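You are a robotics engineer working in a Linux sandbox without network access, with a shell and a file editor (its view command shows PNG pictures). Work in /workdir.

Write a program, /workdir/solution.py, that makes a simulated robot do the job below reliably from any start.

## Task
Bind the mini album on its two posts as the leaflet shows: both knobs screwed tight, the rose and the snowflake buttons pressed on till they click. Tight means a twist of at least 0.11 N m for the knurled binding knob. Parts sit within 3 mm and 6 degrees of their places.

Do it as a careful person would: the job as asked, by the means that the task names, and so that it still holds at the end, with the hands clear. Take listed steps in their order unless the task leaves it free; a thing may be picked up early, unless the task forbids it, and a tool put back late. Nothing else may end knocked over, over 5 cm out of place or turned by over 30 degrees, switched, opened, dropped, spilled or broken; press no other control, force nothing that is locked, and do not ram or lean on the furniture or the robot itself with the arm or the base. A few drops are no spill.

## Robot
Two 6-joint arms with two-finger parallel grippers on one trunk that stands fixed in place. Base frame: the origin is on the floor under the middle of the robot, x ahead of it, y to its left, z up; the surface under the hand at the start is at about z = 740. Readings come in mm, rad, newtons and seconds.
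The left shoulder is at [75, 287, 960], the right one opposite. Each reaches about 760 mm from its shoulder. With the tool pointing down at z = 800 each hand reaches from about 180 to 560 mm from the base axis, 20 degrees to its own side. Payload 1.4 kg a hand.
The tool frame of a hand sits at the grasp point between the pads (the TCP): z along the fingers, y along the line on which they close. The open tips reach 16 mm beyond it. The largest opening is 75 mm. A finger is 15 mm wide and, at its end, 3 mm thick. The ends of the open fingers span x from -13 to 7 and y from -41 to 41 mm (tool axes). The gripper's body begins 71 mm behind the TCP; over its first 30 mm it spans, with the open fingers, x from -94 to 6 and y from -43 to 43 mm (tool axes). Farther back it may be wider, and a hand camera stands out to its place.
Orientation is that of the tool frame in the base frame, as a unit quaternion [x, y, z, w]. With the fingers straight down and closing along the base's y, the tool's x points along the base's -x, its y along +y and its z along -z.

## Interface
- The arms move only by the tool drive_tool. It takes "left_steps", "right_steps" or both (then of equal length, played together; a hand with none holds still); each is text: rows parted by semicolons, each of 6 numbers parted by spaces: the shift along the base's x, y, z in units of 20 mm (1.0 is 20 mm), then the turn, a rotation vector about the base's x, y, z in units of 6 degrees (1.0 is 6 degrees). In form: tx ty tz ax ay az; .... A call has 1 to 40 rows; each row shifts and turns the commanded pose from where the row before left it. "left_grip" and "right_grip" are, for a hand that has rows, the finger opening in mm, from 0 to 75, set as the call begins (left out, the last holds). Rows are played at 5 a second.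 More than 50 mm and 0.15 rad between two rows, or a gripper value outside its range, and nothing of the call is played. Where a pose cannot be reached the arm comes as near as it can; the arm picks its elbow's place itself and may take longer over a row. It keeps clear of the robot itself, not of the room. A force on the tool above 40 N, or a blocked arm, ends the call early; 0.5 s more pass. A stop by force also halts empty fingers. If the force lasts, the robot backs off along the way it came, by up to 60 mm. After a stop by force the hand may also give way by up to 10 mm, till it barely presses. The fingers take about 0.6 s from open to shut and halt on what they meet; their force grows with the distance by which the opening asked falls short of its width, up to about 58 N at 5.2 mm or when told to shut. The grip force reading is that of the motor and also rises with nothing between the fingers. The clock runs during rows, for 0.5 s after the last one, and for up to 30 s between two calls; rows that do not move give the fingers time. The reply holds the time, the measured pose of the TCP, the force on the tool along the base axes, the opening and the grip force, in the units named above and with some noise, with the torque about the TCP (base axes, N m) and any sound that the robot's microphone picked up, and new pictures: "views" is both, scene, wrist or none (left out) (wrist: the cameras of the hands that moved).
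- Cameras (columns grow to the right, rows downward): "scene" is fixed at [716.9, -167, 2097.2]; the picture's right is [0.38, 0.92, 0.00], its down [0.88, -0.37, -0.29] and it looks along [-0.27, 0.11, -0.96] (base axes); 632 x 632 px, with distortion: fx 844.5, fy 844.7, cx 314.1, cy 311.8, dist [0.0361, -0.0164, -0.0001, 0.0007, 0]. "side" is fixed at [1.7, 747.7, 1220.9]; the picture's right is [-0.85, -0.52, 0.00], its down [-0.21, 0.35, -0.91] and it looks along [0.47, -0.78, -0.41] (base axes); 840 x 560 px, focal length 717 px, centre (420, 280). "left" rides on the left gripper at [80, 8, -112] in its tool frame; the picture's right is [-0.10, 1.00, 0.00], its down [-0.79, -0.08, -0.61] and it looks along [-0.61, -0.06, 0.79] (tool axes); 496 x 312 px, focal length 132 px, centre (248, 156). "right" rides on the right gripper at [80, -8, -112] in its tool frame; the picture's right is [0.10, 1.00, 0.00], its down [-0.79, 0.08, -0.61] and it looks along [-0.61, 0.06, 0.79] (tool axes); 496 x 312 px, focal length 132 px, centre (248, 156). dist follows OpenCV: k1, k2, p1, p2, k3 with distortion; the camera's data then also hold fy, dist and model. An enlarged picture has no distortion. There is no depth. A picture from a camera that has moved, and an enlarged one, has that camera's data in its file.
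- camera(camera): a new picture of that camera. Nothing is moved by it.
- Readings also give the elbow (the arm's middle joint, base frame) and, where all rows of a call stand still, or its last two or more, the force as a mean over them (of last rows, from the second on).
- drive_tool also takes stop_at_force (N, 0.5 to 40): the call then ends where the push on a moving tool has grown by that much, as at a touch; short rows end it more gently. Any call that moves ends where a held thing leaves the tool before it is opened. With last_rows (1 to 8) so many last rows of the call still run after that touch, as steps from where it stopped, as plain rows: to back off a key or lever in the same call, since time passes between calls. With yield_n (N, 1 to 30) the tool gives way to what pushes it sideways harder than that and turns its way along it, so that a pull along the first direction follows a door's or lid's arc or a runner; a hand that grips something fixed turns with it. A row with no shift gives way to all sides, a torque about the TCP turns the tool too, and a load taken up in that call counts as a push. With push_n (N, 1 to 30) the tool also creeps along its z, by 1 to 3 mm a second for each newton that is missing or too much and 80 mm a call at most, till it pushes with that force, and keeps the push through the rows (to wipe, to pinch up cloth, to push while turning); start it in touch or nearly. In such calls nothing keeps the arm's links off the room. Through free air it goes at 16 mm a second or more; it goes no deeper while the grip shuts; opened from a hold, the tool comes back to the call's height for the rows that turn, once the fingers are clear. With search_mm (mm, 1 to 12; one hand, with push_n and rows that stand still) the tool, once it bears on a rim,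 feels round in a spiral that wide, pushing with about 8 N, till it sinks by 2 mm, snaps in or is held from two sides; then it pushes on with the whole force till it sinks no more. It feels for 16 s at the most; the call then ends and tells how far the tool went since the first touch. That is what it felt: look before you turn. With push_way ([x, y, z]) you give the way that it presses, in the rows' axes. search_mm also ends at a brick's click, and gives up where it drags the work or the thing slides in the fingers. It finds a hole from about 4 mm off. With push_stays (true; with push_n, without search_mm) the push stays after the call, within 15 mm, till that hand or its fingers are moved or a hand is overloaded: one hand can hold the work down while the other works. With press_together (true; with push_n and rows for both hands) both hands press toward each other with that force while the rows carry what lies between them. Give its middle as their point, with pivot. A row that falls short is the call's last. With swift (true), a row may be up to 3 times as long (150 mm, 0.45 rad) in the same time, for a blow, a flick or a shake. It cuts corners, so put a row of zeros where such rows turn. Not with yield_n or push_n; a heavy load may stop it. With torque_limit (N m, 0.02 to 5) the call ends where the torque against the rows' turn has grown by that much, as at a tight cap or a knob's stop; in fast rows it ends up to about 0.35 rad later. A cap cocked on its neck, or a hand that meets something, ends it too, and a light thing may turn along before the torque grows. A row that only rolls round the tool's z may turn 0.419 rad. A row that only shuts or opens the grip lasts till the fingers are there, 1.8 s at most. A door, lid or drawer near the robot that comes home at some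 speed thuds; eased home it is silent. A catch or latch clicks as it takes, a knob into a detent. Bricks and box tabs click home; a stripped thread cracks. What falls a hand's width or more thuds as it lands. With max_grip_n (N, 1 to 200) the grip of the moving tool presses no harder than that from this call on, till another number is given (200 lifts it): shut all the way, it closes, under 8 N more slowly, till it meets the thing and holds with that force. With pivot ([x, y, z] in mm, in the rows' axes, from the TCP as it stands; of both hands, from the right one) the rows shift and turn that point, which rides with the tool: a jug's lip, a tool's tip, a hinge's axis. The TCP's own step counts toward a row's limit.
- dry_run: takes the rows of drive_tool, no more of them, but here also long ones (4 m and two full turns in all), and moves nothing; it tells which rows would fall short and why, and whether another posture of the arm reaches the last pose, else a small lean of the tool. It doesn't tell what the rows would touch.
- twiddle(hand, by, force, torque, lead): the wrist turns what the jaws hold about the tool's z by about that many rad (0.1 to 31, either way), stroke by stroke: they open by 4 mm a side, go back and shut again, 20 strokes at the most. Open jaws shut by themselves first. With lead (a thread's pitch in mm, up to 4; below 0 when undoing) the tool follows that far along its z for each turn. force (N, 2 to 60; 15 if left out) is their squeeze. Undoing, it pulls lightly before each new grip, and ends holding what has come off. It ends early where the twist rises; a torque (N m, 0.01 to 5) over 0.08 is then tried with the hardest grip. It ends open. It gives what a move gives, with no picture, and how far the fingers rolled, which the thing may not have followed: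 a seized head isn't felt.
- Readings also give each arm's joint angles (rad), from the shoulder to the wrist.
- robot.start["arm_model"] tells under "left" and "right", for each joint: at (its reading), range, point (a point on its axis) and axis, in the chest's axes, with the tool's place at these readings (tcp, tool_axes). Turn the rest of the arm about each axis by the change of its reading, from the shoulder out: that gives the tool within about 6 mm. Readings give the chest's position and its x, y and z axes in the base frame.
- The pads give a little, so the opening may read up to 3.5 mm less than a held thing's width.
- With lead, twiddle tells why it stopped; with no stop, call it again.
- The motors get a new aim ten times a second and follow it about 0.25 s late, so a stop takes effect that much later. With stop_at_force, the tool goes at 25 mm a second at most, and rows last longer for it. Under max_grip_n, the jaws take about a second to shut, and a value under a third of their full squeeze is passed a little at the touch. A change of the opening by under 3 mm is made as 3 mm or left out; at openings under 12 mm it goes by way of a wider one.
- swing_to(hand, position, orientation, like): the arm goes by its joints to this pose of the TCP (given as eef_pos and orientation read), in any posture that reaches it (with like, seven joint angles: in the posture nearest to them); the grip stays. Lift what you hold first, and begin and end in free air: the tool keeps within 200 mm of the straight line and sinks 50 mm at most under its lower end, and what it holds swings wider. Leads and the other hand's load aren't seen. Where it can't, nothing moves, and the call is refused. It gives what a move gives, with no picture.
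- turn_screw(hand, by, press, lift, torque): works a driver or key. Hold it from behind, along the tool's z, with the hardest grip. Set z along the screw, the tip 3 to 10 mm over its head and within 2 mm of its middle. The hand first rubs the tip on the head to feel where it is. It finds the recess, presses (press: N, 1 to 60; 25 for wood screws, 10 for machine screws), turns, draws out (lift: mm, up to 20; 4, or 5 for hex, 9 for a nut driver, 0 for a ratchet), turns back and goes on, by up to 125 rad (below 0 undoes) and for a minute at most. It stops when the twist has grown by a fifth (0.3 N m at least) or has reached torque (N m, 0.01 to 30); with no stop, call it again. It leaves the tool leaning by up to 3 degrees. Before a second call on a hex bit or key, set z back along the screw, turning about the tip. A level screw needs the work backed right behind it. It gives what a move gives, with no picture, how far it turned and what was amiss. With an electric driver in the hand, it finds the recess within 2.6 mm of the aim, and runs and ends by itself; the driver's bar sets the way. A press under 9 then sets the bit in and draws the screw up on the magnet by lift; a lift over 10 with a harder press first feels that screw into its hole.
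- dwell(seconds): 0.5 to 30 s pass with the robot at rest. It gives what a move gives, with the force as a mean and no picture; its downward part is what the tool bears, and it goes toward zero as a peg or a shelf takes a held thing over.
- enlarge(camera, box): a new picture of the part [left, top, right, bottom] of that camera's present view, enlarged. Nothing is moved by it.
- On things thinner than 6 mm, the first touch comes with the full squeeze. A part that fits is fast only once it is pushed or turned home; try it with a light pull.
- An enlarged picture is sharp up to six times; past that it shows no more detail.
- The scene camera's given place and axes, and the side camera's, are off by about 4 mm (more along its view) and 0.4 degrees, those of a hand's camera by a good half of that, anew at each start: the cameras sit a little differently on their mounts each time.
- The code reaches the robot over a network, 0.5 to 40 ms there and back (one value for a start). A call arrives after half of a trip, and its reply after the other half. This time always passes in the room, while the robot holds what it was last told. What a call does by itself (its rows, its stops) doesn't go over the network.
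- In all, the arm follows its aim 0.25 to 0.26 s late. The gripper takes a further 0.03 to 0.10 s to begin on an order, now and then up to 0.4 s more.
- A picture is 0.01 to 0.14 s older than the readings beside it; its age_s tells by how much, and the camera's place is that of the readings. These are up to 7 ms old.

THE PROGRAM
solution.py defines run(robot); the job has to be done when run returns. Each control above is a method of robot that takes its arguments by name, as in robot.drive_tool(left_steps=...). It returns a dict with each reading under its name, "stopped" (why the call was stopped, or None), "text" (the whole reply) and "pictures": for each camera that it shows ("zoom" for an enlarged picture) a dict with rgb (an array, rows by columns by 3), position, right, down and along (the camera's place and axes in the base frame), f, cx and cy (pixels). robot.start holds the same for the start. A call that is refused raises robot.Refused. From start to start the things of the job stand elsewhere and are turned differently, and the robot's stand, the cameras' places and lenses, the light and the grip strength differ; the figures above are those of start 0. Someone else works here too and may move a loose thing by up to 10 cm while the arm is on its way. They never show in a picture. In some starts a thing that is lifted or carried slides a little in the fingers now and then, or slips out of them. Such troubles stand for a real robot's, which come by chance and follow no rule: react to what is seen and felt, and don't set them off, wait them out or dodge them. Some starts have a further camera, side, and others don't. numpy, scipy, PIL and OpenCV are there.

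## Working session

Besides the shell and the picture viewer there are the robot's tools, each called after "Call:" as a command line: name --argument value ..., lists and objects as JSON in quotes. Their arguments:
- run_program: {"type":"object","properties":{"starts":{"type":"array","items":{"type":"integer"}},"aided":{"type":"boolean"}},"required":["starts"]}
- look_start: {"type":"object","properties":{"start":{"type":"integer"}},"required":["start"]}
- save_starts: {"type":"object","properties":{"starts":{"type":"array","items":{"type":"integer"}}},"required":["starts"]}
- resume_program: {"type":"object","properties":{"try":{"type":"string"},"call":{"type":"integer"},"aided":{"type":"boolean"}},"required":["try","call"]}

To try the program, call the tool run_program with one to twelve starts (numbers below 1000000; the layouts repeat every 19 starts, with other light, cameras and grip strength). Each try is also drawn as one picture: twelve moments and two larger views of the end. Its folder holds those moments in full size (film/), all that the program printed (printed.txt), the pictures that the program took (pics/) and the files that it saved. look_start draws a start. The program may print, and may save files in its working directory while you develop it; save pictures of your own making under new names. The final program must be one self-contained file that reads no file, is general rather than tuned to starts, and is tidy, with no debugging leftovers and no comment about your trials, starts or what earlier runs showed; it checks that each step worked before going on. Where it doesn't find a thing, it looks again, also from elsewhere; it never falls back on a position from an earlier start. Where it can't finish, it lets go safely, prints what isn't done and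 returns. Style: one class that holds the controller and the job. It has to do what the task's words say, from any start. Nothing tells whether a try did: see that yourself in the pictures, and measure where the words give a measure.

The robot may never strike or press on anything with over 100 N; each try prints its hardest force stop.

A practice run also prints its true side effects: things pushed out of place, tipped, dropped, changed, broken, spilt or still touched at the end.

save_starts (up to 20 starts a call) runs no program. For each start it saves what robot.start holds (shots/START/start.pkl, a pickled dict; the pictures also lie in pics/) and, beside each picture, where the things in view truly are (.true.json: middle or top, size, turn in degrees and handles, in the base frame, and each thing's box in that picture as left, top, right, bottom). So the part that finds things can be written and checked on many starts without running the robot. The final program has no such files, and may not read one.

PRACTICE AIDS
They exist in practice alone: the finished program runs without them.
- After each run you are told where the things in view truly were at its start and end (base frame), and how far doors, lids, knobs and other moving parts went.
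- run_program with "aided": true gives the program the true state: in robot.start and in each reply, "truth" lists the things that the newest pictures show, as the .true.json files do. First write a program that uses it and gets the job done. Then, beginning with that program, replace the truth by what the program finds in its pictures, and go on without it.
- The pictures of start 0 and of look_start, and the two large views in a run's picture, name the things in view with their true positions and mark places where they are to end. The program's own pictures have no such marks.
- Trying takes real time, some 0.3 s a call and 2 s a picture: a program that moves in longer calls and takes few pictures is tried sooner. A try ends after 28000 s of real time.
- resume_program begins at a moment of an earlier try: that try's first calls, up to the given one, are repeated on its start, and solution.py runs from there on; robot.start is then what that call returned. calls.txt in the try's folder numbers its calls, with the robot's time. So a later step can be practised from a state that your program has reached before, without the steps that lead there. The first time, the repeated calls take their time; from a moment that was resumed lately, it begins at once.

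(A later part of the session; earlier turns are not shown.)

```bash
cd /workdir; for s in 112 90 123 88; do echo "-- $s"; grep -E "^SHUT|carried|FAILED|LOST|EVENT|Error|  at miss" runs/039_start$s/log.txt | awk '/at miss/{n++; m=$0} /^SHUT/{printf "%s n=%d %s",$0,n,substr(m,12,13); n=0} /carried/{print " C",$4,$6,$7} /FAILED|LOST|EVENT|Error/{print substr($0,1,100), n; n=0}'; done; tail -12 runs/039_start88/log.txt | cut -c1-160
```

```text
-- 112
SHUT knob A preload [ -5.86  -2.72 -16.19] unload [0. 0. 0.] shut [ 0.91 -1.4   0.14] n=2 [-2.2   0.02  C 1.00 [ 0.2
SHUT knob B preload [ -5.59   3.92 -14.  ] unload [ 0.34 -0.21  0.13] shut [0.12 0.23 0.05] n=2 [-1.51  0.63  C 1.00 [ 1.22
SHUT button A preload [ -3.69  -4.41 -14.67] unload [0. 0. 0.] shut [ 1.08 -1.09 -0.76] n=1 [-0.64 -1.72  C 0.96 [-0.26 0.04
SHUT button B preload [-4.35  2.8  -9.96] unload [0.94 0.17 1.08] shut [-0.01 -0.06 -0.22] n=1 [-0.05 -0.21  C 1.00 [-1.91 0.13
SHUT rose A preload [-2.24  1.38 -8.48] unload [0. 0. 0.] shut [1.53 0.09 0.2 ] n=1 [ 1.63 -0.1   C 0.93 [-0.94 0.04
SHUT knob B preload [ -3.05   3.11 -13.62] unload [1.73 0.27 2.65] shut [0.52 0.06 0.62] n=2 [-1.01 -2.2   C 0.64 [-4. 0.13
SHUT knob A preload [ -4.44   0.9  -13.71] unload [0. 0. 0.] shut [ 1.29 -1.58 -0.37] n=2 [-2.08 -1.3   C 1.00 [ 0.47
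SHUT button B preload [ -3.69   0.6  -13.01] unload [-0.39  0.39  0.6 ] shut [0.92 0.01 0.44] n=1 [-1.63 -2.49  C 0.98 [ 0.21
SHUT button A preload [ -4.12   3.21 -10.33] unload [0. 0. 0.] shut [ 1.6   0.55 -0.1 ] n=4 [-2.18  0.4   C 1.00 [-1.25 0.09
SHUT rose B preload [-1.95  1.17 -7.94] unload [ 0.22 -0.07  0.29] shut [0.93 0.07 0.48] n=1 [ 1.33 -0.77  C 0.93 [ 0.31
SHUT knob A preload [ -5.44  -0.77 -15.07] unload [0. 0. 0.] shut [ 0.75 -1.64  0.05] n=2 [-1.66  0.26  C 1.00 [ 0.3
SHUT knob B preload [ -1.07   1.02 -12.11] unload [0.15 0.01 0.33] shut [-0.28 -0.36 -0.14] n=3 [ 1.11 -0.97  C 1.00 [ 1.02
SHUT button A preload [ -3.73  -1.2  -14.67] unload [0. 0. 0.] shut [ 0.23 -0.28 -0.2 ] n=2 [ 0.53  0.73  C 1.00 [ 0.44
SHUT button B preload [ -3.29   0.62 -10.36] unload [ 0.13 -0.34  0.35] shut [ 0.04 -0.37 -0.01] n=3 [ 0.88  0.07  C 0.98 [ 0.39
SHUT rose A preload [-2.83 -1.15 -8.77] unload [0. 0. 0.] shut [ 1.32 -0.9  -0.05] n=4 [-1.23 -0.45  C 1.00 [-0.3 0.01
FAILED 4
SHUT knob A preload [ -2.77   1.31 -11.46] unload [0. 0. 0.] shut [ 1.8  -1.15 -0.26] n=3 [-0.89 -0.59  C 1.00 [ 0.2
SHUT button B preload [ -2.64   1.46 -14.64] unload [-0.01 -0.41  0.29] shut [-0.09  0.12 -0.16] n=1 [-0.2   3.36  C 1.00 [ 1.09
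SHUT button A preload [-1.63 -0.11 -9.72] unload [0. 0. 0.] shut [3.06 0.1  0.01] n=1 [ 2.08 -0.02  C 0.98 [-0.11 0.02
SHUT rose B preload [-0.95  1.4  -8.01] unload [-0.26  0.17  0.22] shut [ 1.24 -0.11  0.11] n=1 [1.6  0.08 0. C 0.95 [-0.88 0.01
-- 90
SHUT knob A preload [ -0.33   2.37 -14.59] unload [0. 0. 0.] shut [ 4.59  0.45 -0.1 ] n=1 [1.34 0.76 0. C 0.84 [-3.25 -0.01
SHUT knob B preload [ -2.96   0.41 -14.17] unload [-0.06 -0.18  0.4 ] shut [-0.01 -0.33 -0.01] n=1 [-0.27  0.64  C 0.66 [ 1.05
SHUT button A preload [ -4.88  -1.15 -15.22] unload [0. 0. 0.] shut [ 0.59 -2.45 -0.08] n=1 [-1.99  0.23  C 0.98 [ 0.56
LOST 0
SHUT rose A preload [-1.92  0.88 -8.42] unload [0. 0. 0.] shut [ 0.33 -1.41 -0.2 ] n=1 [ 1.01  0.17  C 1.00 [ 0.04
SHUT knob B preload [ -2.27   1.49 -14.36] unload [ 0.27 -0.3   0.82] shut [0.06 0.22 0.02] n=1 [-1.4  -0.74  C 0.89 [-0.27 -0.06
SHUT knob A preload [ -2.88  -2.16 -13.45] unload [0. 0. 0.] shut [ 0.73 -1.43 -0.23] n=1 [-0.69 -0.43  C 0.62 [ 0.2
SHUT button B preload [ -2.58  -0.53 -14.13] unload [0.02 0.29 0.65] shut [-0.07  0.09  0.1 ] n=1 [-0.71 -0.32  C 0.96 [ 0.84
LOST 0
SHUT rose B preload [-1.49 -2.3  -8.46] unload [ 0.19 -0.18  0.34] shut [0.41 0.45 0.19] n=1 [ 0.42 -1.3   C 1.00 [ 0.46
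SHUT knob A preload [ -3.03   0.49 -14.12] unload [0. 0. 0.] shut [2.85 0.11 0.29] n=1 [-1.04 -0.64  C 0.96 [-2.23 -0.
SHUT knob B preload [ -3.52   1.31 -12.29] unload [-0.02 -0.25  0.56] shut [ 0.06  0.14 -0.08] n=1 [-1.92  0.28  C 0.64 [ 0.74
SHUT button A preload [ -2.7   -1.34 -13.47] unload [0. 0. 0.] shut [ 2.29 -1.42  0.01] n=1 [-0.66  0.05  C 0.98 [-0.83 -0.01
LOST 0
SHUT rose A preload [-1.88 -3.25 -8.12] unload [0. 0. 0.] shut [ 0.8  -2.01 -0.05] n=1 [ 1.09 -0.78  C 1.00 [ 0.43
SHUT knob B preload [ -4.33   2.45 -14.26] unload [ 0.79 -0.27  0.95] shut [ 0.41 -0.17  0.39] n=4 [-1.44  1.03  C 0.91 [-3.41 -0.23
SHUT knob A preload [ -1.78  -2.2  -12.61] unload [0. 0. 0.] shut [ 0.68 -0.55 -0.02] n=2 [ 1.66  0.09  C 0.61 [ 0.03
SHUT button B preload [ -3.02  -1.64 -14.07] unload [0.08 0.03 0.54] shut [-0.02  0.05 -0.  ] n=2 [ 1.24 -0.81  C 0.96 [ 1.
LOST 0
SHUT rose B preload [ 2.6  -1.85 -7.01] unload [-0.08 -0.02  0.37] shut [0.26 0.07 0.09] n=1 [ 1.51 -0.91  C 1.00 [ 0.53
-- 123
SHUT knob A preload [ -3.7   -2.06 -16.53] unload [0. 0. 0.] shut [ 1.16 -2.3  -0.04] n=2 [-0.75 -0.65  C 1.00 [-0.39 0.06
SHUT knob B preload [ -2.1    4.83 -13.45] unload [ 0.1  -0.09  0.58] shut [0.18 0.   0.06] n=1 [0.57 1.68 0. C 1.00 [ 0.58
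SHUT button A preload [ -2.48  -1.16 -13.94] unload [0. 0. 0.] shut [ 2.9  -1.53  0.  ] n=1 [ 0.79 -1.09  C 1.00 [-0.49 -0.07
FAILED 4
SHUT rose A preload [ -1.85   2.8  -10.45] unload [0. 0. 0.] shut [ 0.47  0.67 -0.54] n=1 [ 0.47  0.52  C 1.00 [ 0.22
SHUT knob B preload [ -1.64  -1.49 -15.69] unload [-0.86 -0.28  1.81] shut [ 0.24  0.27 -0.15] n=2 [ 2.11 -0.6   C 1.00 [-0.48 0.16
SHUT knob A preload [ -5.18   2.71 -13.38] unload [0. 0. 0.] shut [ 0.36 -0.83  0.02] n=4 [-1.9   0.48  C 1.00 [ 0.27
LOST 0
SHUT button A preload [-2.22  0.04 -9.18] unload [0. 0. 0.] shut [ 0.81 -0.69  0.22] n=3 [ 1.32  0.42  C 1.00 [ 0.18
SHUT rose B preload [ -0.36  -2.77 -10.28] unload [ 0.09 -0.02  0.52] shut [ 0.02 -0.14 -0.14] n=1 [ 0.81 -0.54  C 1.00 [ 0.47
FAILED 4
SHUT knob B preload [ -2.72   4.16 -13.51] unload [0.69 0.27 0.95] shut [ 0.25  0.27 -0.15] n=2 [1.44 1.04 0. C 1.00 [-1.19 0.11
LOST 0
SHUT button B preload [-3.11 -2.26 -9.34] unload [ 0.05 -0.13  0.49] shut [ 0.01 -0.34 -0.01] n=1 [-0.34 -1.18  C 1.00 [ 0.7
SHUT rose A preload [-2.35 -3.21 -9.98] unload [0. 0. 0.] shut [ 3.19 -0.26  0.02] n=1 [-0.42 -1.54  C 1.00 [-1.23 -0.06
FAILED 4
SHUT knob A preload [ -2.89   2.79 -13.35] unload [0. 0. 0.] shut [4.46 0.61 0.03] n=2 [ 0.92  0.26  C 1.00 [-4.1 0.13
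LOST 0
SHUT button A preload [-3.54 -1.48 -9.06] unload [0. 0. 0.] shut [ 0.29 -2.52 -0.03] n=3 [-2.18 -1.02  C 1.00 [ 0.83
SHUT rose B preload [-1.86 -4.06 -9.75] unload [ 0.09 -0.29  0.55] shut [ 0.16  0.27 -0.1 ] n=1 [-0.51 -0.86  C 1.00 [ 0.32
-- 88
SHUT knob A preload [-3.06  1.95 -7.08] unload [0. 0. 0.] shut [ 2.21 -3.27 -0.22] n=2 [-1.21 -1.05  C 1.00 [-0.71 0.02
SHUT knob B preload [ -2.93   3.28 -13.95] unload [0.07 0.09 0.42] shut [-0.   -0.05 -0.14] n=1 [1.62 1.19 0. C 1.00 [ 0.62
SHUT button A preload [-4.5  -0.02 -9.93] unload [0. 0. 0.] shut [ 0.69 -0.3  -0.24] n=3 [-0.8   1.11  C 0.98 [ 0.17
EVENT t=177 ["left hand out of reach, approached as far as the arm can: row 33 (row 33: the arm woul 0
  File "/workdir/album.py", line 1006, in travel
    return self.glide(arm, *corners, target, **options)
           ~~~~~~~~~~^^^^^^^^^^^^^^^^^^^^^^^^^^^^^^^^^^
  File "/workdir/album.py", line 763, in glide
    return self.follow(arm, poses, **options)
           ~~~~~~~~~~~^^^^^^^^^^^^^^^^^^^^^^^
  File "/workdir/album.py", line 740, in follow
    stopped = self.send(arm, commands + commands[-1:], grip, **options)
  File "/workdir/album.py", line 700, in send
    raise Blocked(arm)
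album.Blocked: the left arm is blocked
```

```bash
cd /workdir && ls && cat src/f_round.py
```

```text
__pycache__
album.py
base.py
build.py
dbg.py
dev.py
devbase.py
final.py
kin.py
mont.py
pics
runs
shots
solution.py
src
start0
tmp
vis.py

    # ------------------------------------------------------------ knobs, buttons and rose

    def surroundings(self, skip):
        """Boxes around the jig, the album, the racks and the round parts."""
        boxes = [(self.jig, block(-50, 50, -80, 80, -12, 3)), (self.jig, block(-29, 31, -57, 57, 0, self.stack))]
        boxes += [(self.jig, block(x - 3, x + 3, y - 3, y + 3, 0, z)) for x, y, z in POSTS]
        for place in self.racks:
            x, y = (23, 42) if place.kind == 'spacer' else (43, 38)
            boxes.append((place.pose, block(-x, x, -y, y, -12, 0)))
        return boxes + [(part.pose, part.solids[0]) for part in self.loose + self.fitted if part is not skip]

    def crowding(self, arm, tool, width, boxes):
        """A cost for coming near these boxes with the hand or its camera, and for what blocks the camera's view."""
        pieces = [(1 - share) * piece[:4] + share * piece[4:] for piece in FINGER for share in (0, .5, 1)]
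        finger = np.vstack(pieces) + (0, width / 2, 0)
        camera, aim = (tool @ arm.mount)[:3, 3], put(tool, (0, 0, 10))
        points = np.vstack([put(tool, np.vstack([finger, finger * (1, -1, 1)])), camera, np.linspace(camera, aim, 20)])
        gaps = np.min([distance(points, *box) for box in boxes], 0)
        hand, lens, sight = gaps[:-21].min(), gaps[-21] - 20, gaps[-20:]
        leaflet = distance(put(inv(self.jig), points[:-20]), *LEAFLET)
        return (max(0, 7 - hand) ** 2 / 2 + max(0, 15 - lens) ** 2 / 6 + 3 * (sight < np.linspace(10, 1, 20)).sum()
                + np.clip(15 - leaflet, 0, 30).mean() + max(0, abs(camera[1]) - max(390, abs(aim[1]))) / 5)

    def facing(self, arm, place, psi):
        """The place, turned so that its x leads away from the shoulder but for the angle psi."""
        x, y, _ = place[:3, 3] - arm.points[0]
        return lying(*place[:3, 3], np.arctan2(y, x) + psi)

    def best_facing(self, arm, part, place, alpha, bend, opening):
        """The cost and the angle of the best side from which to take or put a round part."""
        boxes, best = self.surroundings(part), (np.inf, 0)
        for psi in np.radians(sorted(range(-90, 91, 15), key=abs)):
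            if psi ** 2 < best[0]:
                tool = self.facing(arm, place, psi) @ round_grip(arm.side, alpha)
                cost = psi ** 2 + self.crowding(arm, tool, 2 * ROUND[part.kind][0] + opening, boxes)
                elbow = self.elbow(arm, tool, raised(tool, 30)) if cost < best[0] else 0
                if elbow > .45:
                    best = min(best, (cost + 50 * max(0, bend - elbow) ** 2, psi))
        return best

    def plan_carry(self, part, start, end, bend):
        """The arm, its lean and its angles for carrying a round part upright between two places."""
        best = SimpleNamespace(cost=np.inf)
        for alpha, arm in product(np.radians([20, 25, 15, 30, 35, 40, 45, 50]), (self.right, self.left)):
            cost = ((alpha - .35) / .17) ** 2 + self.setbacks(arm, alpha)
            if cost < best.cost:
                taking = self.best_facing(arm, part, start, alpha, .8, 16)
                if cost + taking[0] < best.cost:
                    putting = self.best_facing(arm, part, end, alpha, bend, 8)
                    plan = SimpleNamespace(cost=cost + taking[0] + putting[0], arm=arm, alpha=alpha, psi=taking[1],
                                           end=self.facing(arm, end, putting[1]))
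                    best = min(best, plan, key=lambda plan: plan.cost)
        return best

    def free_spot(self, part):
        """The roomiest place on the table in front of the jig."""
        spots = np.array([put(self.jig, (x, y, -12)) for x in range(-150, -89, 15) for y in range(-150, 91, 15)])
        room = np.min([distance(spots, *box) for box in self.surroundings(part)], 0)
        return frame(spots[np.argmax(np.minimum(room, 45) - np.abs(spots[:, 1]) / 20)])

    def look_at_round(self, arm, part, span, doubt):
        """Finds a round part within `span` of where it is thought to stand, at a height known to `doubt`."""
        radius, height, sign, _ = PATCHES[part.kind]
        T = inv(self.camera(arm)) @ part.pose
        pic = self.zoom(arm, put(T, block(-span - 14, span + 14, -span - 14, span + 14, 0, 14)), 2)
        album = put(inv(self.camera(arm)) @ self.jig, block(-29, 31, -57, 57, 0, self.stack + 12))
        hidden = shade(pic, self.finger_solids(arm) + [album] * bool(part.pose[2, 3] < RAILS + 10))
        uv = rectify(pic, T @ frame((0, 0, height)), span, .5)
        score = sample(patchiness(sign * warmth(pic['rgb']), radius * pic['f'] / T[2, 3]) * (hidden == 0), uv)
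        start = T @ frame((*np.array(np.unravel_index(score.argmax(), score.shape)) / 2 - span, 0))
        fit = best_fit(pic, round_model(part.kind), start, product((-4, -2, 0, 2, 4), (0, -3, 3), [0]), hidden=hidden,
                       prior=np.diag([1e-3, 1e-3, doubt ** -2] + [1e7] * 3), slack=2)
        self.trace(part.kind, arm, pic, fit, T, hidden)
        seen = fit.share > .6 or part.kind == 'rose' and fit.share > .2 and score.max() > .4
        if seen:
            part.pose = lying(*(self.camera(arm) @ fit.T)[:2, 3], part.pose[2, 3], heading(part.pose))
        return seen

    def look_at_carried(self, arm):
        """Finds where the held round part sits between the fingers, at the height at which it was gripped."""
        T = inv(arm.mount) @ arm.held
        pic = self.zoom(arm, put(T, arm.part.solids[0]), 4)
        hidden = shade(pic, self.finger_solids(arm))
        fit = best_fit(pic, round_model(arm.part.kind), T, [(x, 0, 0) for x in np.arange(-7.5, 5, 1.5)], hidden=hidden,
                       mean=T, prior=np.diag([1e-3, .1, 30, 1e5, 1e5, 1e7]), reaches=(5, 3, 2, 2), slack=2)
        self.trace('carried', arm, pic, fit, T, hidden)
        if fit.share > .5:
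            arm.held = arm.mount @ fit.T

    def look_at_cover(self, arm):
        """Where the front cover is seen: it has some play on the posts, and comes up with a part that has caught."""
        to_camera = inv(self.camera(arm))
        T = to_camera @ self.jig @ COVER
        pic = self.zoom(arm, put(T, block(-25, 25, -55, 55, 0, 10)), 4)
        hidden = shade(pic, self.obstacles(arm) + [put(to_camera @ part.pose, part.solids[0]) for part in self.fitted])
        shifts = [(0, 0, 0), (1.5, 0, 0), (-1.5, 0, 0), (0, 1.5, 0), (0, -1.5, 0), (0, 0, 1.5), (-2, 0, 5)]
        fit = best_fit(pic, top_model(), T, shifts, hidden=hidden, prior=np.diag([.01, .01, .15, 1000, 1000, 100]),
                       reaches=(5, 3, 2, 2))
        self.trace('cover', arm, pic, fit, T, hidden)
        return self.camera(arm) @ (fit.T if fit.share > .65 else T)

    def touch_table(self, arm, target):
        """Lowers the fingertips onto the table; gives how far above the target they are thought to be there."""
        for depth in (5, 10, 15):
            self.glide(arm, raised(target, -depth), speed=50, free=False)
            self.trace('touch', arm, dict(miss=gap(target, self.tool(arm))))
            if (self.tool(arm) - target)[2, 3] > 3 - depth:
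                break
        return (self.tool(arm) - target)[2, 3]

    def take_round(self, plan, part):
        """Picks a round part up with the fingertips level with its foot."""
        arm, grip, width = plan.arm, round_grip(plan.arm.side, plan.alpha), 2 * ROUND[part.kind][0]
        part.pose = self.facing(arm, part.pose, plan.psi)
        self.travel(arm, raised(part.pose, 45) @ grip, grip=width + 16)
        self.spot(self.look_at_round, arm, part, 22, 1.5)
        self.settle(arm, raised(part.pose, 20) @ grip, 3)
        self.spot(self.look_at_round, arm, part, 8, 1.5)
        drift = np.zeros(3)
        for _ in range(4):
            self.settle(arm, frame((0, 0, 7) - drift) @ part.pose @ grip, 2)
            above = self.touch_table(arm, frame(-drift) @ part.pose @ grip)
            drift += (self.tool(arm) - part.pose @ grip)[:3, 3] * (.6, .6, 0)
            touched = new_part(part.kind, raised(part.pose, above))
            if above > 6 or not self.twice(self.look_at_round, arm, touched, 8, .3):
                break
            part.pose = raised(touched.pose, -above)
            held = inv(self.tool(arm)) @ touched.pose
            miss = (grip @ held)[:3, 3]
            self.trace('at', arm, dict(miss=np.r_[miss, 0, 0, 0]))
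            if abs(miss[0]) < 2.2 and abs(miss[1]) < 4:
                self.hold_still(arm, 3, grip=0, max_grip_n=30)
                self.trace('shut', arm, dict(w=self.read(arm, 'width')))
                if not self.holds(arm, width, 2.5):
                    break
                arm.part, arm.held = part, frame((0, -held[1, 3], 0)) @ held @ frame((0, 0, -.4))
                self.glide(arm, raised(self.tool(arm), 25), speed=100)
                self.check_hold(arm, width)
                self.look_at_carried(arm)
                return True
        self.let_go(arm, 35)
        return False

    def put_on(self, plan, seat, snaps):
        """Sets the held part onto its post or stud, and gives the pose of that tip; None if it won't go on."""
        arm, width = plan.arm, 2 * ROUND[plan.arm.part.kind][0]
        tips = [lying(*put(self.jig @ COVER, seat), heading(plan.end))]
        self.travel(arm, raised(tips[0], 28) @ inv(arm.held))
        self.check_hold(arm, width)
        if not self.twice(self.look_at_jig, arm):
            self.look_at_jig(arm, lost=True)
        self.settle(arm, raised(tips[0], 20) @ inv(arm.held), 4)
        for shift in ROUND_TRIALS:
            self.glide(arm, raised(tips[-1], 7) @ inv(arm.held), speed=60)
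            self.check_hold(arm, width)
            self.look_at_carried(arm)
            tips.append(lying(*put(self.look_at_cover(arm), seat), heading(plan.end)))
            if (tips[-1] - tips[1])[2, 3] > 2.5:  # the part has caught after all, and lifts the album
                self.trace('caught', arm, dict(lift=(tips[-1] - tips[1])[:3, 3]))
                self.glide(arm, raised(tips[1], -5) @ inv(arm.held), speed=40, free=False)
                return tips[1]
            goal = tips[-1] @ frame(np.multiply((*shift, 0), .7))
            if self.aim(arm, arm.held, goal, tolerance=.45) > 4:
                break
            z = self.dip(arm, arm.held, goal, 7)
            self.trace('dip', arm, dict(miss=self.miss, at=(self.tool(arm) @ arm.held - goal)[:2, 3], z=z))
            if (z < -2 or self.snaps > snaps) and self.holds(arm, width):
                return tips[-1]
            # The part has come down on the tip: that tells its height, and with it its place along the line of sight.
            arm.held = arm.held @ frame((0, 0, .9 * (np.clip(z, -.9, .1) - min(z, 4))))
        self.glide(arm, raised(self.tool(arm), 25), speed=60, free=False)
        return None

    def sweep(self, arm, axis, hand, end, step, press=0.0, **options):
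        """Turns the hand about an upright axis to the angle `end`, pressing down on the way."""
        start = heading(inv(axis) @ self.tool(arm) @ inv(hand))
        count = int(abs(end - start) / step) + 3
        poses = [raised(axis, -press * (t < 1)) @ turn(z=start + (end - start) * t * (.6 + .4 * t * (3 - 2 * t))) @ hand
                 for t in np.arange(1, count + 1) / count]
        stopped = self.follow(arm, poses, wait=True, free=not press, **options)
        return stopped, heading(inv(axis) @ self.tool(arm) @ inv(hand)) - start

    def stroke_ends(self, arm, axis, hand):
        """How far the hand can turn about the axis, clockwise and back."""
        ends = []
        for sign in (-1, 1):
            angles = sign * np.radians([60, 50, 40, 30, 20])
            ends.append(next((a for a in angles if self.elbow(arm, axis @ turn(z=a) @ hand) > .85), angles[-1]))
        return ends

    def regain_knob(self, arm, axis, hand, turns):
        """After a stroke that has missed the knob, makes sure that it is on its post and comes down around it again."""
        self.hold_still(arm, 2, grip=36)
        self.glide(arm, raised(self.tool(arm), 20), speed=60, free=False)
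        self.start_afresh(arm)
        self.settle(arm, raised(axis, 22) @ hand, 2)
        knob = new_part('knob', raised(axis, 1.2 - PITCH * min(turns, 6)))
        if not self.twice(self.look_at_round, arm, knob, 6, 1.5):
            self.glide(arm, raised(self.tool(arm), 20))
            raise Lost
        self.glide(arm, axis @ hand, speed=60, free=False)

    def screw_tight(self, plan, tip):
        """Turns the knob down stroke by stroke until the torque stops it, and tries that once more with less."""
        arm, hand, axis = plan.arm, round_grip(plan.arm.side, plan.alpha), raised(tip, -4.5)
        end, start = self.stroke_ends(arm, axis, hand)
        turns, stops, misses = -self.sweep(arm, axis, hand, end, .125, 4)[1] / (2 * np.pi), 0, 0
        self.unload(arm)
        arm.part = arm.held = None
        while turns < 12 and stops < 2 and misses < 4:
            lower = raised(axis, -.25 * min(turns, 6))
            self.sweep(arm, lower, hand, start, .25, grip=32, swift=True)
            force = dict(max_grip_n=200, torque_limit=TIGHT[bool(stops or misses)]) if turns > 5.2 else dict(max_grip_n=20)
            stopped, angle = self.sweep(arm, lower, hand, end, .125, 3, grip=0, **force)
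            self.trace('stroke', arm, dict(turns=turns, angle=np.degrees(angle), w=self.read(arm, 'width'), stop=bool(stopped),
                                           at=(self.tool(arm) @ inv(hand) - axis)[:3, 3]))
            if self.holds(arm, 2 * ROUND['knob'][0], 3):
                stops = stops + 1 if 'torque' in str(stopped) else 0
                turns -= angle / (2 * np.pi)
            else:
                misses += 1
                self.regain_knob(arm, axis, hand, turns)
        self.let_go(arm, 40)
        if not stops:
            raise Stuck('a knob does not get tight')
        return True

    def press_home(self, plan, tip, snaps):
        """Presses the held part straight down, harder and harder, until a snap beyond so many is heard."""
        arm = plan.arm
        for _ in range(3):
            arm.way = np.zeros(6)
            slack, (T, J, _) = arm.q + self.lead(arm, arm.q, arm.way), self.true_tool(arm, arm.q, arm.play)
            give = (J[:3] - skew(T[:3, :3] @ arm.held[:3, 3]) @ J[3:])[2] / STIFFNESS
            for force in (7, 12, 17, 22):
                stopped = self.send(arm, [slack - give * (force - less) for less in (3, 1.5, 0, 0, 0)])
                self.trace('press', arm, dict(f=force, F=self.read(arm, 'force'), snaps=self.snaps - snaps,
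                                              at=(self.tool(arm) @ arm.held - tip)[:3, 3]))
                if stopped or self.snaps > snaps and force > 7:
                    break
            self.send(arm, [slack - give * force / 2, slack, slack])
            if self.snaps > snaps:
                self.let_go(arm, 40)
                return True
            if (self.tool(arm) @ arm.held - tip)[2, 3] > -2 or not self.holds(arm, 2 * ROUND[arm.part.kind][0]):
                break
            pose = self.tool(arm) @ arm.held
            self.hold_still(arm, 2, grip=self.read(arm, 'width') + 8)
            self.glide(arm, raised(self.tool(arm), 3), speed=40, free=False)
            self.hold_still(arm, 3, grip=0, max_grip_n=45)
            arm.held = inv(self.tool(arm)) @ pose
        self.glide(arm, raised(self.tool(arm), 20), speed=60)
        return False

    def fit_round(self, kind, seat):
        """One attempt at fitting a knob, the rose or a button to its seat."""
        end = self.jig @ COVER @ frame(seat) @ frame((0, 0, 4))
        plan, part = min(((self.plan_carry(part, part.pose, end, 1.15), part) for part in self.located(kind)),
                         key=lambda choice: choice[0].cost)
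        spot = None
        if plan.cost > 15:
            spot = self.free_spot(part)
            relay = self.plan_carry(part, part.pose, spot, .8)
            plan, spot = (relay, spot) if relay.cost + 8 < plan.cost else (plan, None)
        if plan.cost == np.inf:
            raise Stuck(f'the {kind} is out of reach')
        arm = plan.arm
        self.trace('plan', arm, dict(leans=np.degrees([plan.alpha, plan.psi]), cost=plan.cost, relay=spot is not None))
        self.tried += [arm.name, (arm.name, plan.alpha)]
        self.make_way(arm, part.pose)
        if not self.take_round(plan, part):
            return False
        snaps = self.snaps
        tip = self.put_on(plan, seat, snaps) if spot is None else None
        if tip is None or not (self.screw_tight(plan, tip) if kind == 'knob' else self.press_home(plan, tip, snaps)):
            self.check_hold(arm, 2 * ROUND[kind][0])
            self.set_down(arm, part if spot is None else new_part(kind, plan.end))
            return False
        part.pose = self.jig @ COVER @ frame((*seat[:2], 2.4))
        self.loose = [other for other in self.loose if other is not part]
        self.fitted.append(part)
        return True
```

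```bash
cd /workdir && cat src/d_arm.py
```

```text
class AlbumBinder:
    """Controller and job. The world frame is the base frame as the scene camera sees it."""

    def __init__(self, robot):
        self.robot = robot
        self.reading, self.scene = robot.start, robot.start['pictures']['scene']
        self.left, self.right = self.new_arm('left', 1), self.new_arm('right', -1)
        self.jig, self.stack, self.snaps = None, 2.5, 0
        self.todo = SHEETS + [kind for kind, _ in SEATS]
        self.loose, self.fitted, self.racks, self.tried, self.missed = [], [], [], [], []

    def trace(self, *what):
        pass

    # ------------------------------------------------------------ kinematics

    def new_arm(self, name, side):
        start = self.robot.start
        model, chest = start['arm_model'][name], frame(start['chest position'])
        axes = np.array(model['axis'])[JOINTS]
        tool_axes = Rotation.from_matrix(np.array(model['tool_axes']).T).as_matrix()
        arm = SimpleNamespace(
            name=name, side=side, zero=np.array(model['at'])[JOINTS], range=np.array(model['range'])[JOINTS],
            points=put(chest, np.array(model['point'])[JOINTS]), axes=axes / np.linalg.norm(axes, axis=1)[:, None],
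            home=chest @ frame(model['tcp'], tool_axes), play=np.zeros(6), way=np.zeros(6), grip=75.0,
            held=None, part=None,
            hidden=np.r_[np.zeros(18), -PLAY, np.zeros(12)], doubt=np.diag(DOUBT ** 2), looked_from=None,
            lag=np.c_[np.zeros(6), FRICTION, np.zeros(6)], lag_doubt=np.array([np.diag([.008, .002, .008]) ** 2] * 6))
        arm.range[2, 0] = .3  # a straight elbow can't be steered
        arm.q, arm.command = arm.zero.copy(), arm.home.copy()
        arm.picture = start['pictures'][name]
        arm.mount = inv(arm.home) @ camera_pose(arm.picture)
        return arm

    @staticmethod
    def linkage(arm, q):
        """Tool pose that the motors read at q, its Jacobian, and the lever of the hand's weight on each joint."""
        R, t, axes, points = np.eye(3), np.zeros(3), np.zeros((6, 3)), np.zeros((6, 3))
        for i in range(6):
            axes[i], points[i] = R @ arm.axes[i], R @ arm.points[i] + t
            R = R @ rot(arm.axes[i] * (q[i] - arm.zero[i]))
            t = points[i] - R @ arm.points[i]
        T = frame(t, R) @ arm.home
        lever = np.cross(axes, put(T, (-44, 0, -140)) - points)[:, 2] / 400
        return T, np.vstack([np.cross(axes, T[:3, 3] - points).T, axes.T]), lever

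    def true_tool(self, arm, q, play):
        """Where the tool truly is at motor angles q, with the Jacobians by q and by the hidden errors."""
        stand, zero, sag, slack, seat, rest = arm.hidden.reshape(6, 6)
        lever = self.linkage(arm, q)[2]
        T, J, _ = self.linkage(arm, q + zero + sag * lever + slack * play)
        swing = T[:3, 3] - arm.points[0]
        T = moved(T @ twist(seat + rest), np.r_[stand[:3] + np.cross(stand[3:], swing), stand[3:]])
        by_stand, by_seat = np.eye(6), np.kron(np.eye(2), T[:3, :3])
        by_stand[:3, 3:] = -skew(swing)
        return T, J, np.hstack([by_stand, J, J * lever, J * play, by_seat, by_seat])

    def tool(self, arm):
        return self.true_tool(arm, arm.q, arm.play)[0]

    def solve(self, arm, target, q, play):
        """Motor angles near q that take the tool as near to a true pose as it gets, and the miss in mm."""
        weight, (low, high) = np.array([1, 1, 1, 200, 200, 200.]), arm.range.T + [[.03], [-.03]]
        for _ in range(40):
            T, J, _ = self.true_tool(arm, q, play)
            error, J = gap(T, target) * weight, J * weight[:, None]
            for _ in range(2):
                step = np.linalg.solve(J.T @ J + (4 + 3 * size(error)) * np.eye(6), J.T @ error)
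                J[:, (q <= low) & (step < 0) | (q >= high) & (step > 0)] = 0
            if size(error) < .02 or size(step) < 1e-5:
                break
            q = np.clip(q + step / max(1, np.abs(step).max() / .4), low, high)
        return q, size(error)

    def elbow(self, arm, *poses):
        """The least bend of the elbow over these poses; zero if one is out of reach or has the camera at the robot's beam."""
        q = np.array([np.arctan2(300 - arm.side * poses[0][1, 3], poses[0][0, 3] - 60), .8, 1.3, .9, 1.4, -1.])
        bends = []
        for T in poses:
            q, miss = self.solve(arm, T, q, np.zeros(6))
            camera = (self.linkage(arm, q)[0] @ arm.mount)[:3, 3]
            if miss > .5 or camera[0] < 205 and camera[2] < 880:
                return 0
            bends.append(q[2])
        return min(bends)

    def note(self, reply):
        """Takes in a reply: the motor angles that best suit both the joint and the pose readings."""
        self.reading = reply
        self.snaps += any(sound in str(reply.get('heard')) for sound in ('snap', 'click'))
        weight = np.array([5, 5, 5, 1000, 1000, 1000.])
        for arm in (self.left, self.right):
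            q = self.read(arm, 'joint angles')[JOINTS]
            T, J, _ = self.linkage(arm, q)
            J = J * weight[:, None]
            q += np.linalg.solve(J.T @ J + 1e6 * np.eye(6), J.T @ (weight * gap(T, self.read_pose(arm))))
            arm.play = np.clip(arm.play + np.where(np.abs(q - arm.q) > .001, q - arm.q, 0) / .0027, -1, 1)
            arm.q = q
        return reply

    def read(self, arm, what):
        return np.array(self.reading[f'{arm.name}_{what}'])

    def read_pose(self, arm):
        return frame(self.read(arm, 'eef_pos'), Rotation.from_quat(self.read(arm, 'orientation')).as_matrix())

    # ------------------------------------------------------------ motion

    def send(self, arm, commands, grip=None, **options):
        """Plays commanded motor angles, five a second; None stands still."""
        rows, last = [], arm.command
        for q in commands:
            T = last if q is None else self.linkage(arm, q)[0]
            step = gap(last, T)
            count = int(max(size(step[:3]) / 48, size(step[3:]) / .145) / (3 if options.get('swift') else 1)) + 1
            rows += [np.r_[step[:3] / 20, np.degrees(step[3:]) / 6] / count] * count
            last = T
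        if grip is not None:
            arm.grip = options[arm.name + '_grip'] = float(np.clip(grip, 0, 75))
        for first in range(0, len(rows), 40):
            options[arm.name + '_steps'] = ';'.join(' '.join(f'{v:.6f}' for v in row) for row in rows[first:first + 40])
            reply = self.note(self.robot.drive_tool(**options))
            if reply['stopped']:
                arm.command = self.read_pose(arm)
                return reply['stopped']
            if 'out of reach' in reply['text']:
                self.start_afresh(arm)
                raise Blocked(arm)
        arm.command = last
        return None

    def start_afresh(self, arm):
        """Rows count from the commanded pose; after a call that was cut short, this makes that pose known again."""
        arm.command = self.read_pose(arm)
        with suppress(self.robot.Refused):
            self.note(self.robot.swing_to(hand=arm.name, position=self.read(arm, 'eef_pos').tolist(),
                                          orientation=self.read(arm, 'orientation').tolist(),
                                          like=self.read(arm, 'joint angles').tolist()))

    def lead(self, arm, q, way):
        """How far the command must lie ahead of q, against friction and weight, when the joints move that way."""
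        return (arm.lag * np.c_[np.ones(6), way, self.linkage(arm, q)[2]]).sum(1)

    def learn_lag(self, arm, command, way):
        """Learns from how far the joints have stayed behind, unless that is so far that something holds them."""
        _, J, lever = self.linkage(arm, arm.q)
        features, scatter = np.c_[np.ones(6), way, lever], np.linalg.norm(np.linalg.pinv(J)[:, :3], axis=1)
        surprise = command - arm.q - (arm.lag * features).sum(1)
        usual = .025 + 2 * scatter + 3 * np.sqrt(np.einsum('ji,jik,jk->j', features, arm.lag_doubt, features))
        if (np.abs(surprise) > usual + arm.lag[:, 1] * (way == 0)).any():
            return
        for j in np.flatnonzero(np.abs(way) == 1):
            f, P = features[j], arm.lag_doubt[j] + np.diag([.0007 ** 2, 0, 0])
            gain = P @ f / (f @ P @ f + .003 ** 2 + scatter[j] ** 2)
            arm.lag[j] += gain * np.clip(surprise[j], -.012, .012)
            arm.lag_doubt[j] = P - np.outer(gain, f @ P)

    def follow(self, arm, poses, grip=None, free=True, wait=False, **options):
        """Leads the tool through true poses, one each fifth of a second; with `wait`, once the fingers have moved."""
        q, way, went = arm.q, arm.way, np.zeros(6)
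        commands = [None] * wait
        for T in poses:
            ahead = self.solve(arm, T, q, way)[0]
            way = np.clip(way + (ahead - q) / .004, -1, 1)
            went = np.where(went * (ahead - q) < 0, 0, went) + ahead - q
            q = ahead
            commands.append(q + self.lead(arm, q, way))
        stopped = self.send(arm, commands + commands[-1:], grip, **options)
        arm.way = way
        if free:
            if stopped or size((self.tool(arm) - poses[-1])[:3, 3]) > 35:
                self.start_afresh(arm)
                raise Blocked(arm)
            self.learn_lag(arm, commands[-1], np.where(np.abs(went) > .025, way, 0))
        return stopped

    def glide(self, arm, *targets, speed=200, **options):
        """Straight moves through the targets, eased at both ends, that give the shoulder a wide berth."""
        corners = [self.tool(arm), *targets]
        legs = [gap(a, b) for a, b in zip(corners, corners[1:])]
        ends = np.cumsum([0] + [max(size(leg[:3]), 250 * size(leg[3:]), 1e-3) for leg in legs])
        berth = min(200, *(size(T[:2, 3] - arm.points[0, :2]) for T in corners))
        count = int(ends[-1] / speed * 5 * 1.4) + 4
        poses = []
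        for t in np.arange(1, count + 1) / count:
            s = ends[-1] * t * t * (3 - 2 * t)
            i = min(np.searchsorted(ends, s, 'right'), len(legs)) - 1
            T = moved(corners[i], legs[i] * (s - ends[i]) / (ends[i + 1] - ends[i]))
            away = (T[:3, 3] - arm.points[0]) * (1, 1, 0)
            poses.append(frame(away * max(0, berth / size(away) - 1)) @ T)
        return self.follow(arm, poses, **options)

    def hold_still(self, arm, rows=1, **options):
        return self.send(arm, [None] * rows, **options)

    def unload(self, arm):
        """Commands the arm to where it is, so that it presses on nothing."""
        arm.way = np.zeros(6)
        self.send(arm, [arm.q + self.lead(arm, arm.q, arm.way)] * 2)

    def swing_onto(self, arm, point, goal, joints):
        """Motor angles that take `point` (a pose in the tool's frame) to the goal when only these joints move.

        The shoulder alone answers for the height, two more joints for the place, a fourth for the heading.
        """
        q, play = arm.q.copy(), arm.play.copy()
        play[1], rows = 1, {1: [2], 3: [0, 1, 2], 4: [0, 1, 2, 5]}[len(joints)]
        for _ in range(3):
            T, J, _ = self.true_tool(arm, q, play)
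            J[:3] -= skew(T[:3, :3] @ point[:3, 3]) @ J[3:]
            miss = gap(T @ point, goal)
            q[joints] += np.linalg.solve(J[rows][:, joints], miss[rows])
        return q, miss, J

    def aim(self, arm, point, goal, spread=0, height=6, tolerance=.55):
        """Sets the wrist so that lowering the shoulder alone takes `point` onto the goal; gives the miss that is left.

        The joints stick and slip by a millimetre or so; those that are off are backed off and eased in again.
        """
        posture = self.solve(arm, raised(goal, height) @ inv(point), arm.q, arm.play)[0]
        trim, count = np.zeros(6), np.zeros(6)
        for attempt in range(9):
            miss = self.swing_onto(arm, point, goal, [1])[1]
            above = (self.tool(arm) @ point)[2, 3] - goal[2, 3]
            error = max(size(miss[:2]), spread * abs(miss[5]))
            if error < tolerance + .07 * attempt and 1.5 < above < height + 5 or error > 6 and attempt > 2:
                break
            q, _, J = self.swing_onto(arm, point, goal, [1, 3, 4, 5] if spread else [1, 3, 4])
            q[1] += height / J[2, 1]
            effect = np.abs(q - arm.q) * (np.linalg.norm(J[:2] - np.outer(J[:2, 1], J[2]) / J[2, 1], axis=0)
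                                          + spread * np.abs(J[5]))
            moving = effect > min(.6 * tolerance, .99 * effect.max())
            moving[1] = not 3 < above < height + 4
            way = np.where(J[2] > 0, -1, 1) * moving
            q = np.where(moving, q - (way - arm.play) * arm.hidden[18:24], np.clip(arm.q, posture - .008, posture + .008))
            command, back = q + self.lead(arm, q, way) + trim * moving, way * (2 * arm.lag[:, 1] + .014)
            self.send(arm, [command - back * share for share in (1, 1, .6, .3, .12, .04, 0, 0)])
            arm.play[moving], arm.way = way[moving], way * 1.0
            count += moving
            trim += np.clip(q - arm.q, -.008, .008) * moving / (count + 1.5)
            self.trace('aim', arm, dict(miss=miss, above=above, off=(arm.q - q) * 1e3, moving=moving))
        self.miss = self.swing_onto(arm, point, goal, [1])[1]  # dev
        return size(self.swing_onto(arm, point, goal, [1])[1][:2])

    def dip(self, arm, point, goal, depth):
        """Lowers the shoulder alone, towards `depth` under the goal; gives the height reached over the goal."""
        start, end = arm.q, self.swing_onto(arm, point, raised(goal, -depth), [1])[0]
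        arm.way = np.eye(6)[1]
        steps = [start + (end - start) * share for share in (.3, .65, 1, 1)]
        self.send(arm, [q + self.lead(arm, q, arm.way) for q in steps])
        return (self.tool(arm) @ point)[2, 3] - goal[2, 3]

    # ------------------------------------------------------------ looking with a hand camera

    def zoom(self, arm, points, margin=8):
        """Enlarged picture of the hand camera around points given in its frame."""
        uv = pixels(arm.picture, np.asarray(points))
        full = np.array(arm.picture['rgb'].shape[1::-1])
        half = full / 2 * np.clip(((np.ptp(uv, axis=0) + 2 * margin) / full).max(), 1 / 6, 1)
        middle = np.clip((uv.min(0) + uv.max(0)) / 2, half, full - half)
        box = [int(round(v)) for v in (*(middle - half), *(middle + half))]
        return self.robot.enlarge(camera=arm.name, box=box)['pictures']['zoom']

    def twice(self, look, *what):
        """A picture taken while a joint still slips misleads, so a look that fails is repeated at rest."""
        if look(*what):
            return True
        self.note(self.robot.dwell(seconds=.5))
        return look(*what)

    def spot(self, look, arm, part, *how):
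        """Looks at a part. If it isn't there, that place is trusted less in the next survey."""
        if not self.twice(look, arm, part, *how):
            self.missed.append(part)
            raise Lost

    def camera(self, arm):
        return self.tool(arm) @ arm.mount

    def finger_solids(self, arm):
        width = float(self.read(arm, 'width'))
        return [put(inv(arm.mount), (piece + (0, width / 2, 0)) * (1, side, 1)) for piece in FINGER for side in (1, -1)]

    def age_calibration(self, arm):
        """The local rest of the calibration holds only near the place where it was seen."""
        here = self.linkage(arm, arm.q)[0]
        way = gap(here, here if arm.looked_from is None else arm.looked_from)
        keep = np.r_[np.ones(30), [np.exp(-(3 + size(way[:3]) + 200 * size(way[3:])) / 80)] * 6]
        arm.hidden *= keep
        arm.doubt = arm.doubt * np.outer(keep, keep) + np.diag((1 - keep ** 2) * DOUBT ** 2)
        arm.looked_from = here

    def sight_jacobian(self, arm, seen):
        """World pose of a thing seen at `seen`, and how the hidden errors move it in its own axes."""
        T, _, H = self.true_tool(arm, arm.q, arm.play)
        world = T @ arm.mount @ seen
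        carry = np.eye(6)
        carry[:3, 3:] = -skew(world[:3, 3] - T[:3, 3])
        return world, np.kron(np.eye(2), world[:3, :3].T) @ carry @ H

    def calibrate(self, arm, fit, known, free=()):
        """Corrects the hidden errors by a thing seen whose pose is known, but for the `free` components."""
        noise = np.linalg.inv(fit.info + 1e-6 * np.eye(6)) + np.diag([.1] * 3 + [.0008] * 3) ** 2
        used = [i for i in range(6) if i not in free]
        before = arm.hidden.copy()
        for _ in range(3):
            world, H = self.sight_jacobian(arm, fit.T)
            target = lying(*world[:2, 3], known[2, 3], heading(world)) if free else known
            H = H[used]
            gain = arm.doubt @ H.T @ np.linalg.inv(H @ arm.doubt @ H.T + noise[np.ix_(used, used)])
            arm.hidden = before + gain @ (untwist(inv(world) @ target)[used] + H @ (arm.hidden - before))
        arm.doubt = arm.doubt - gain @ H @ arm.doubt
```

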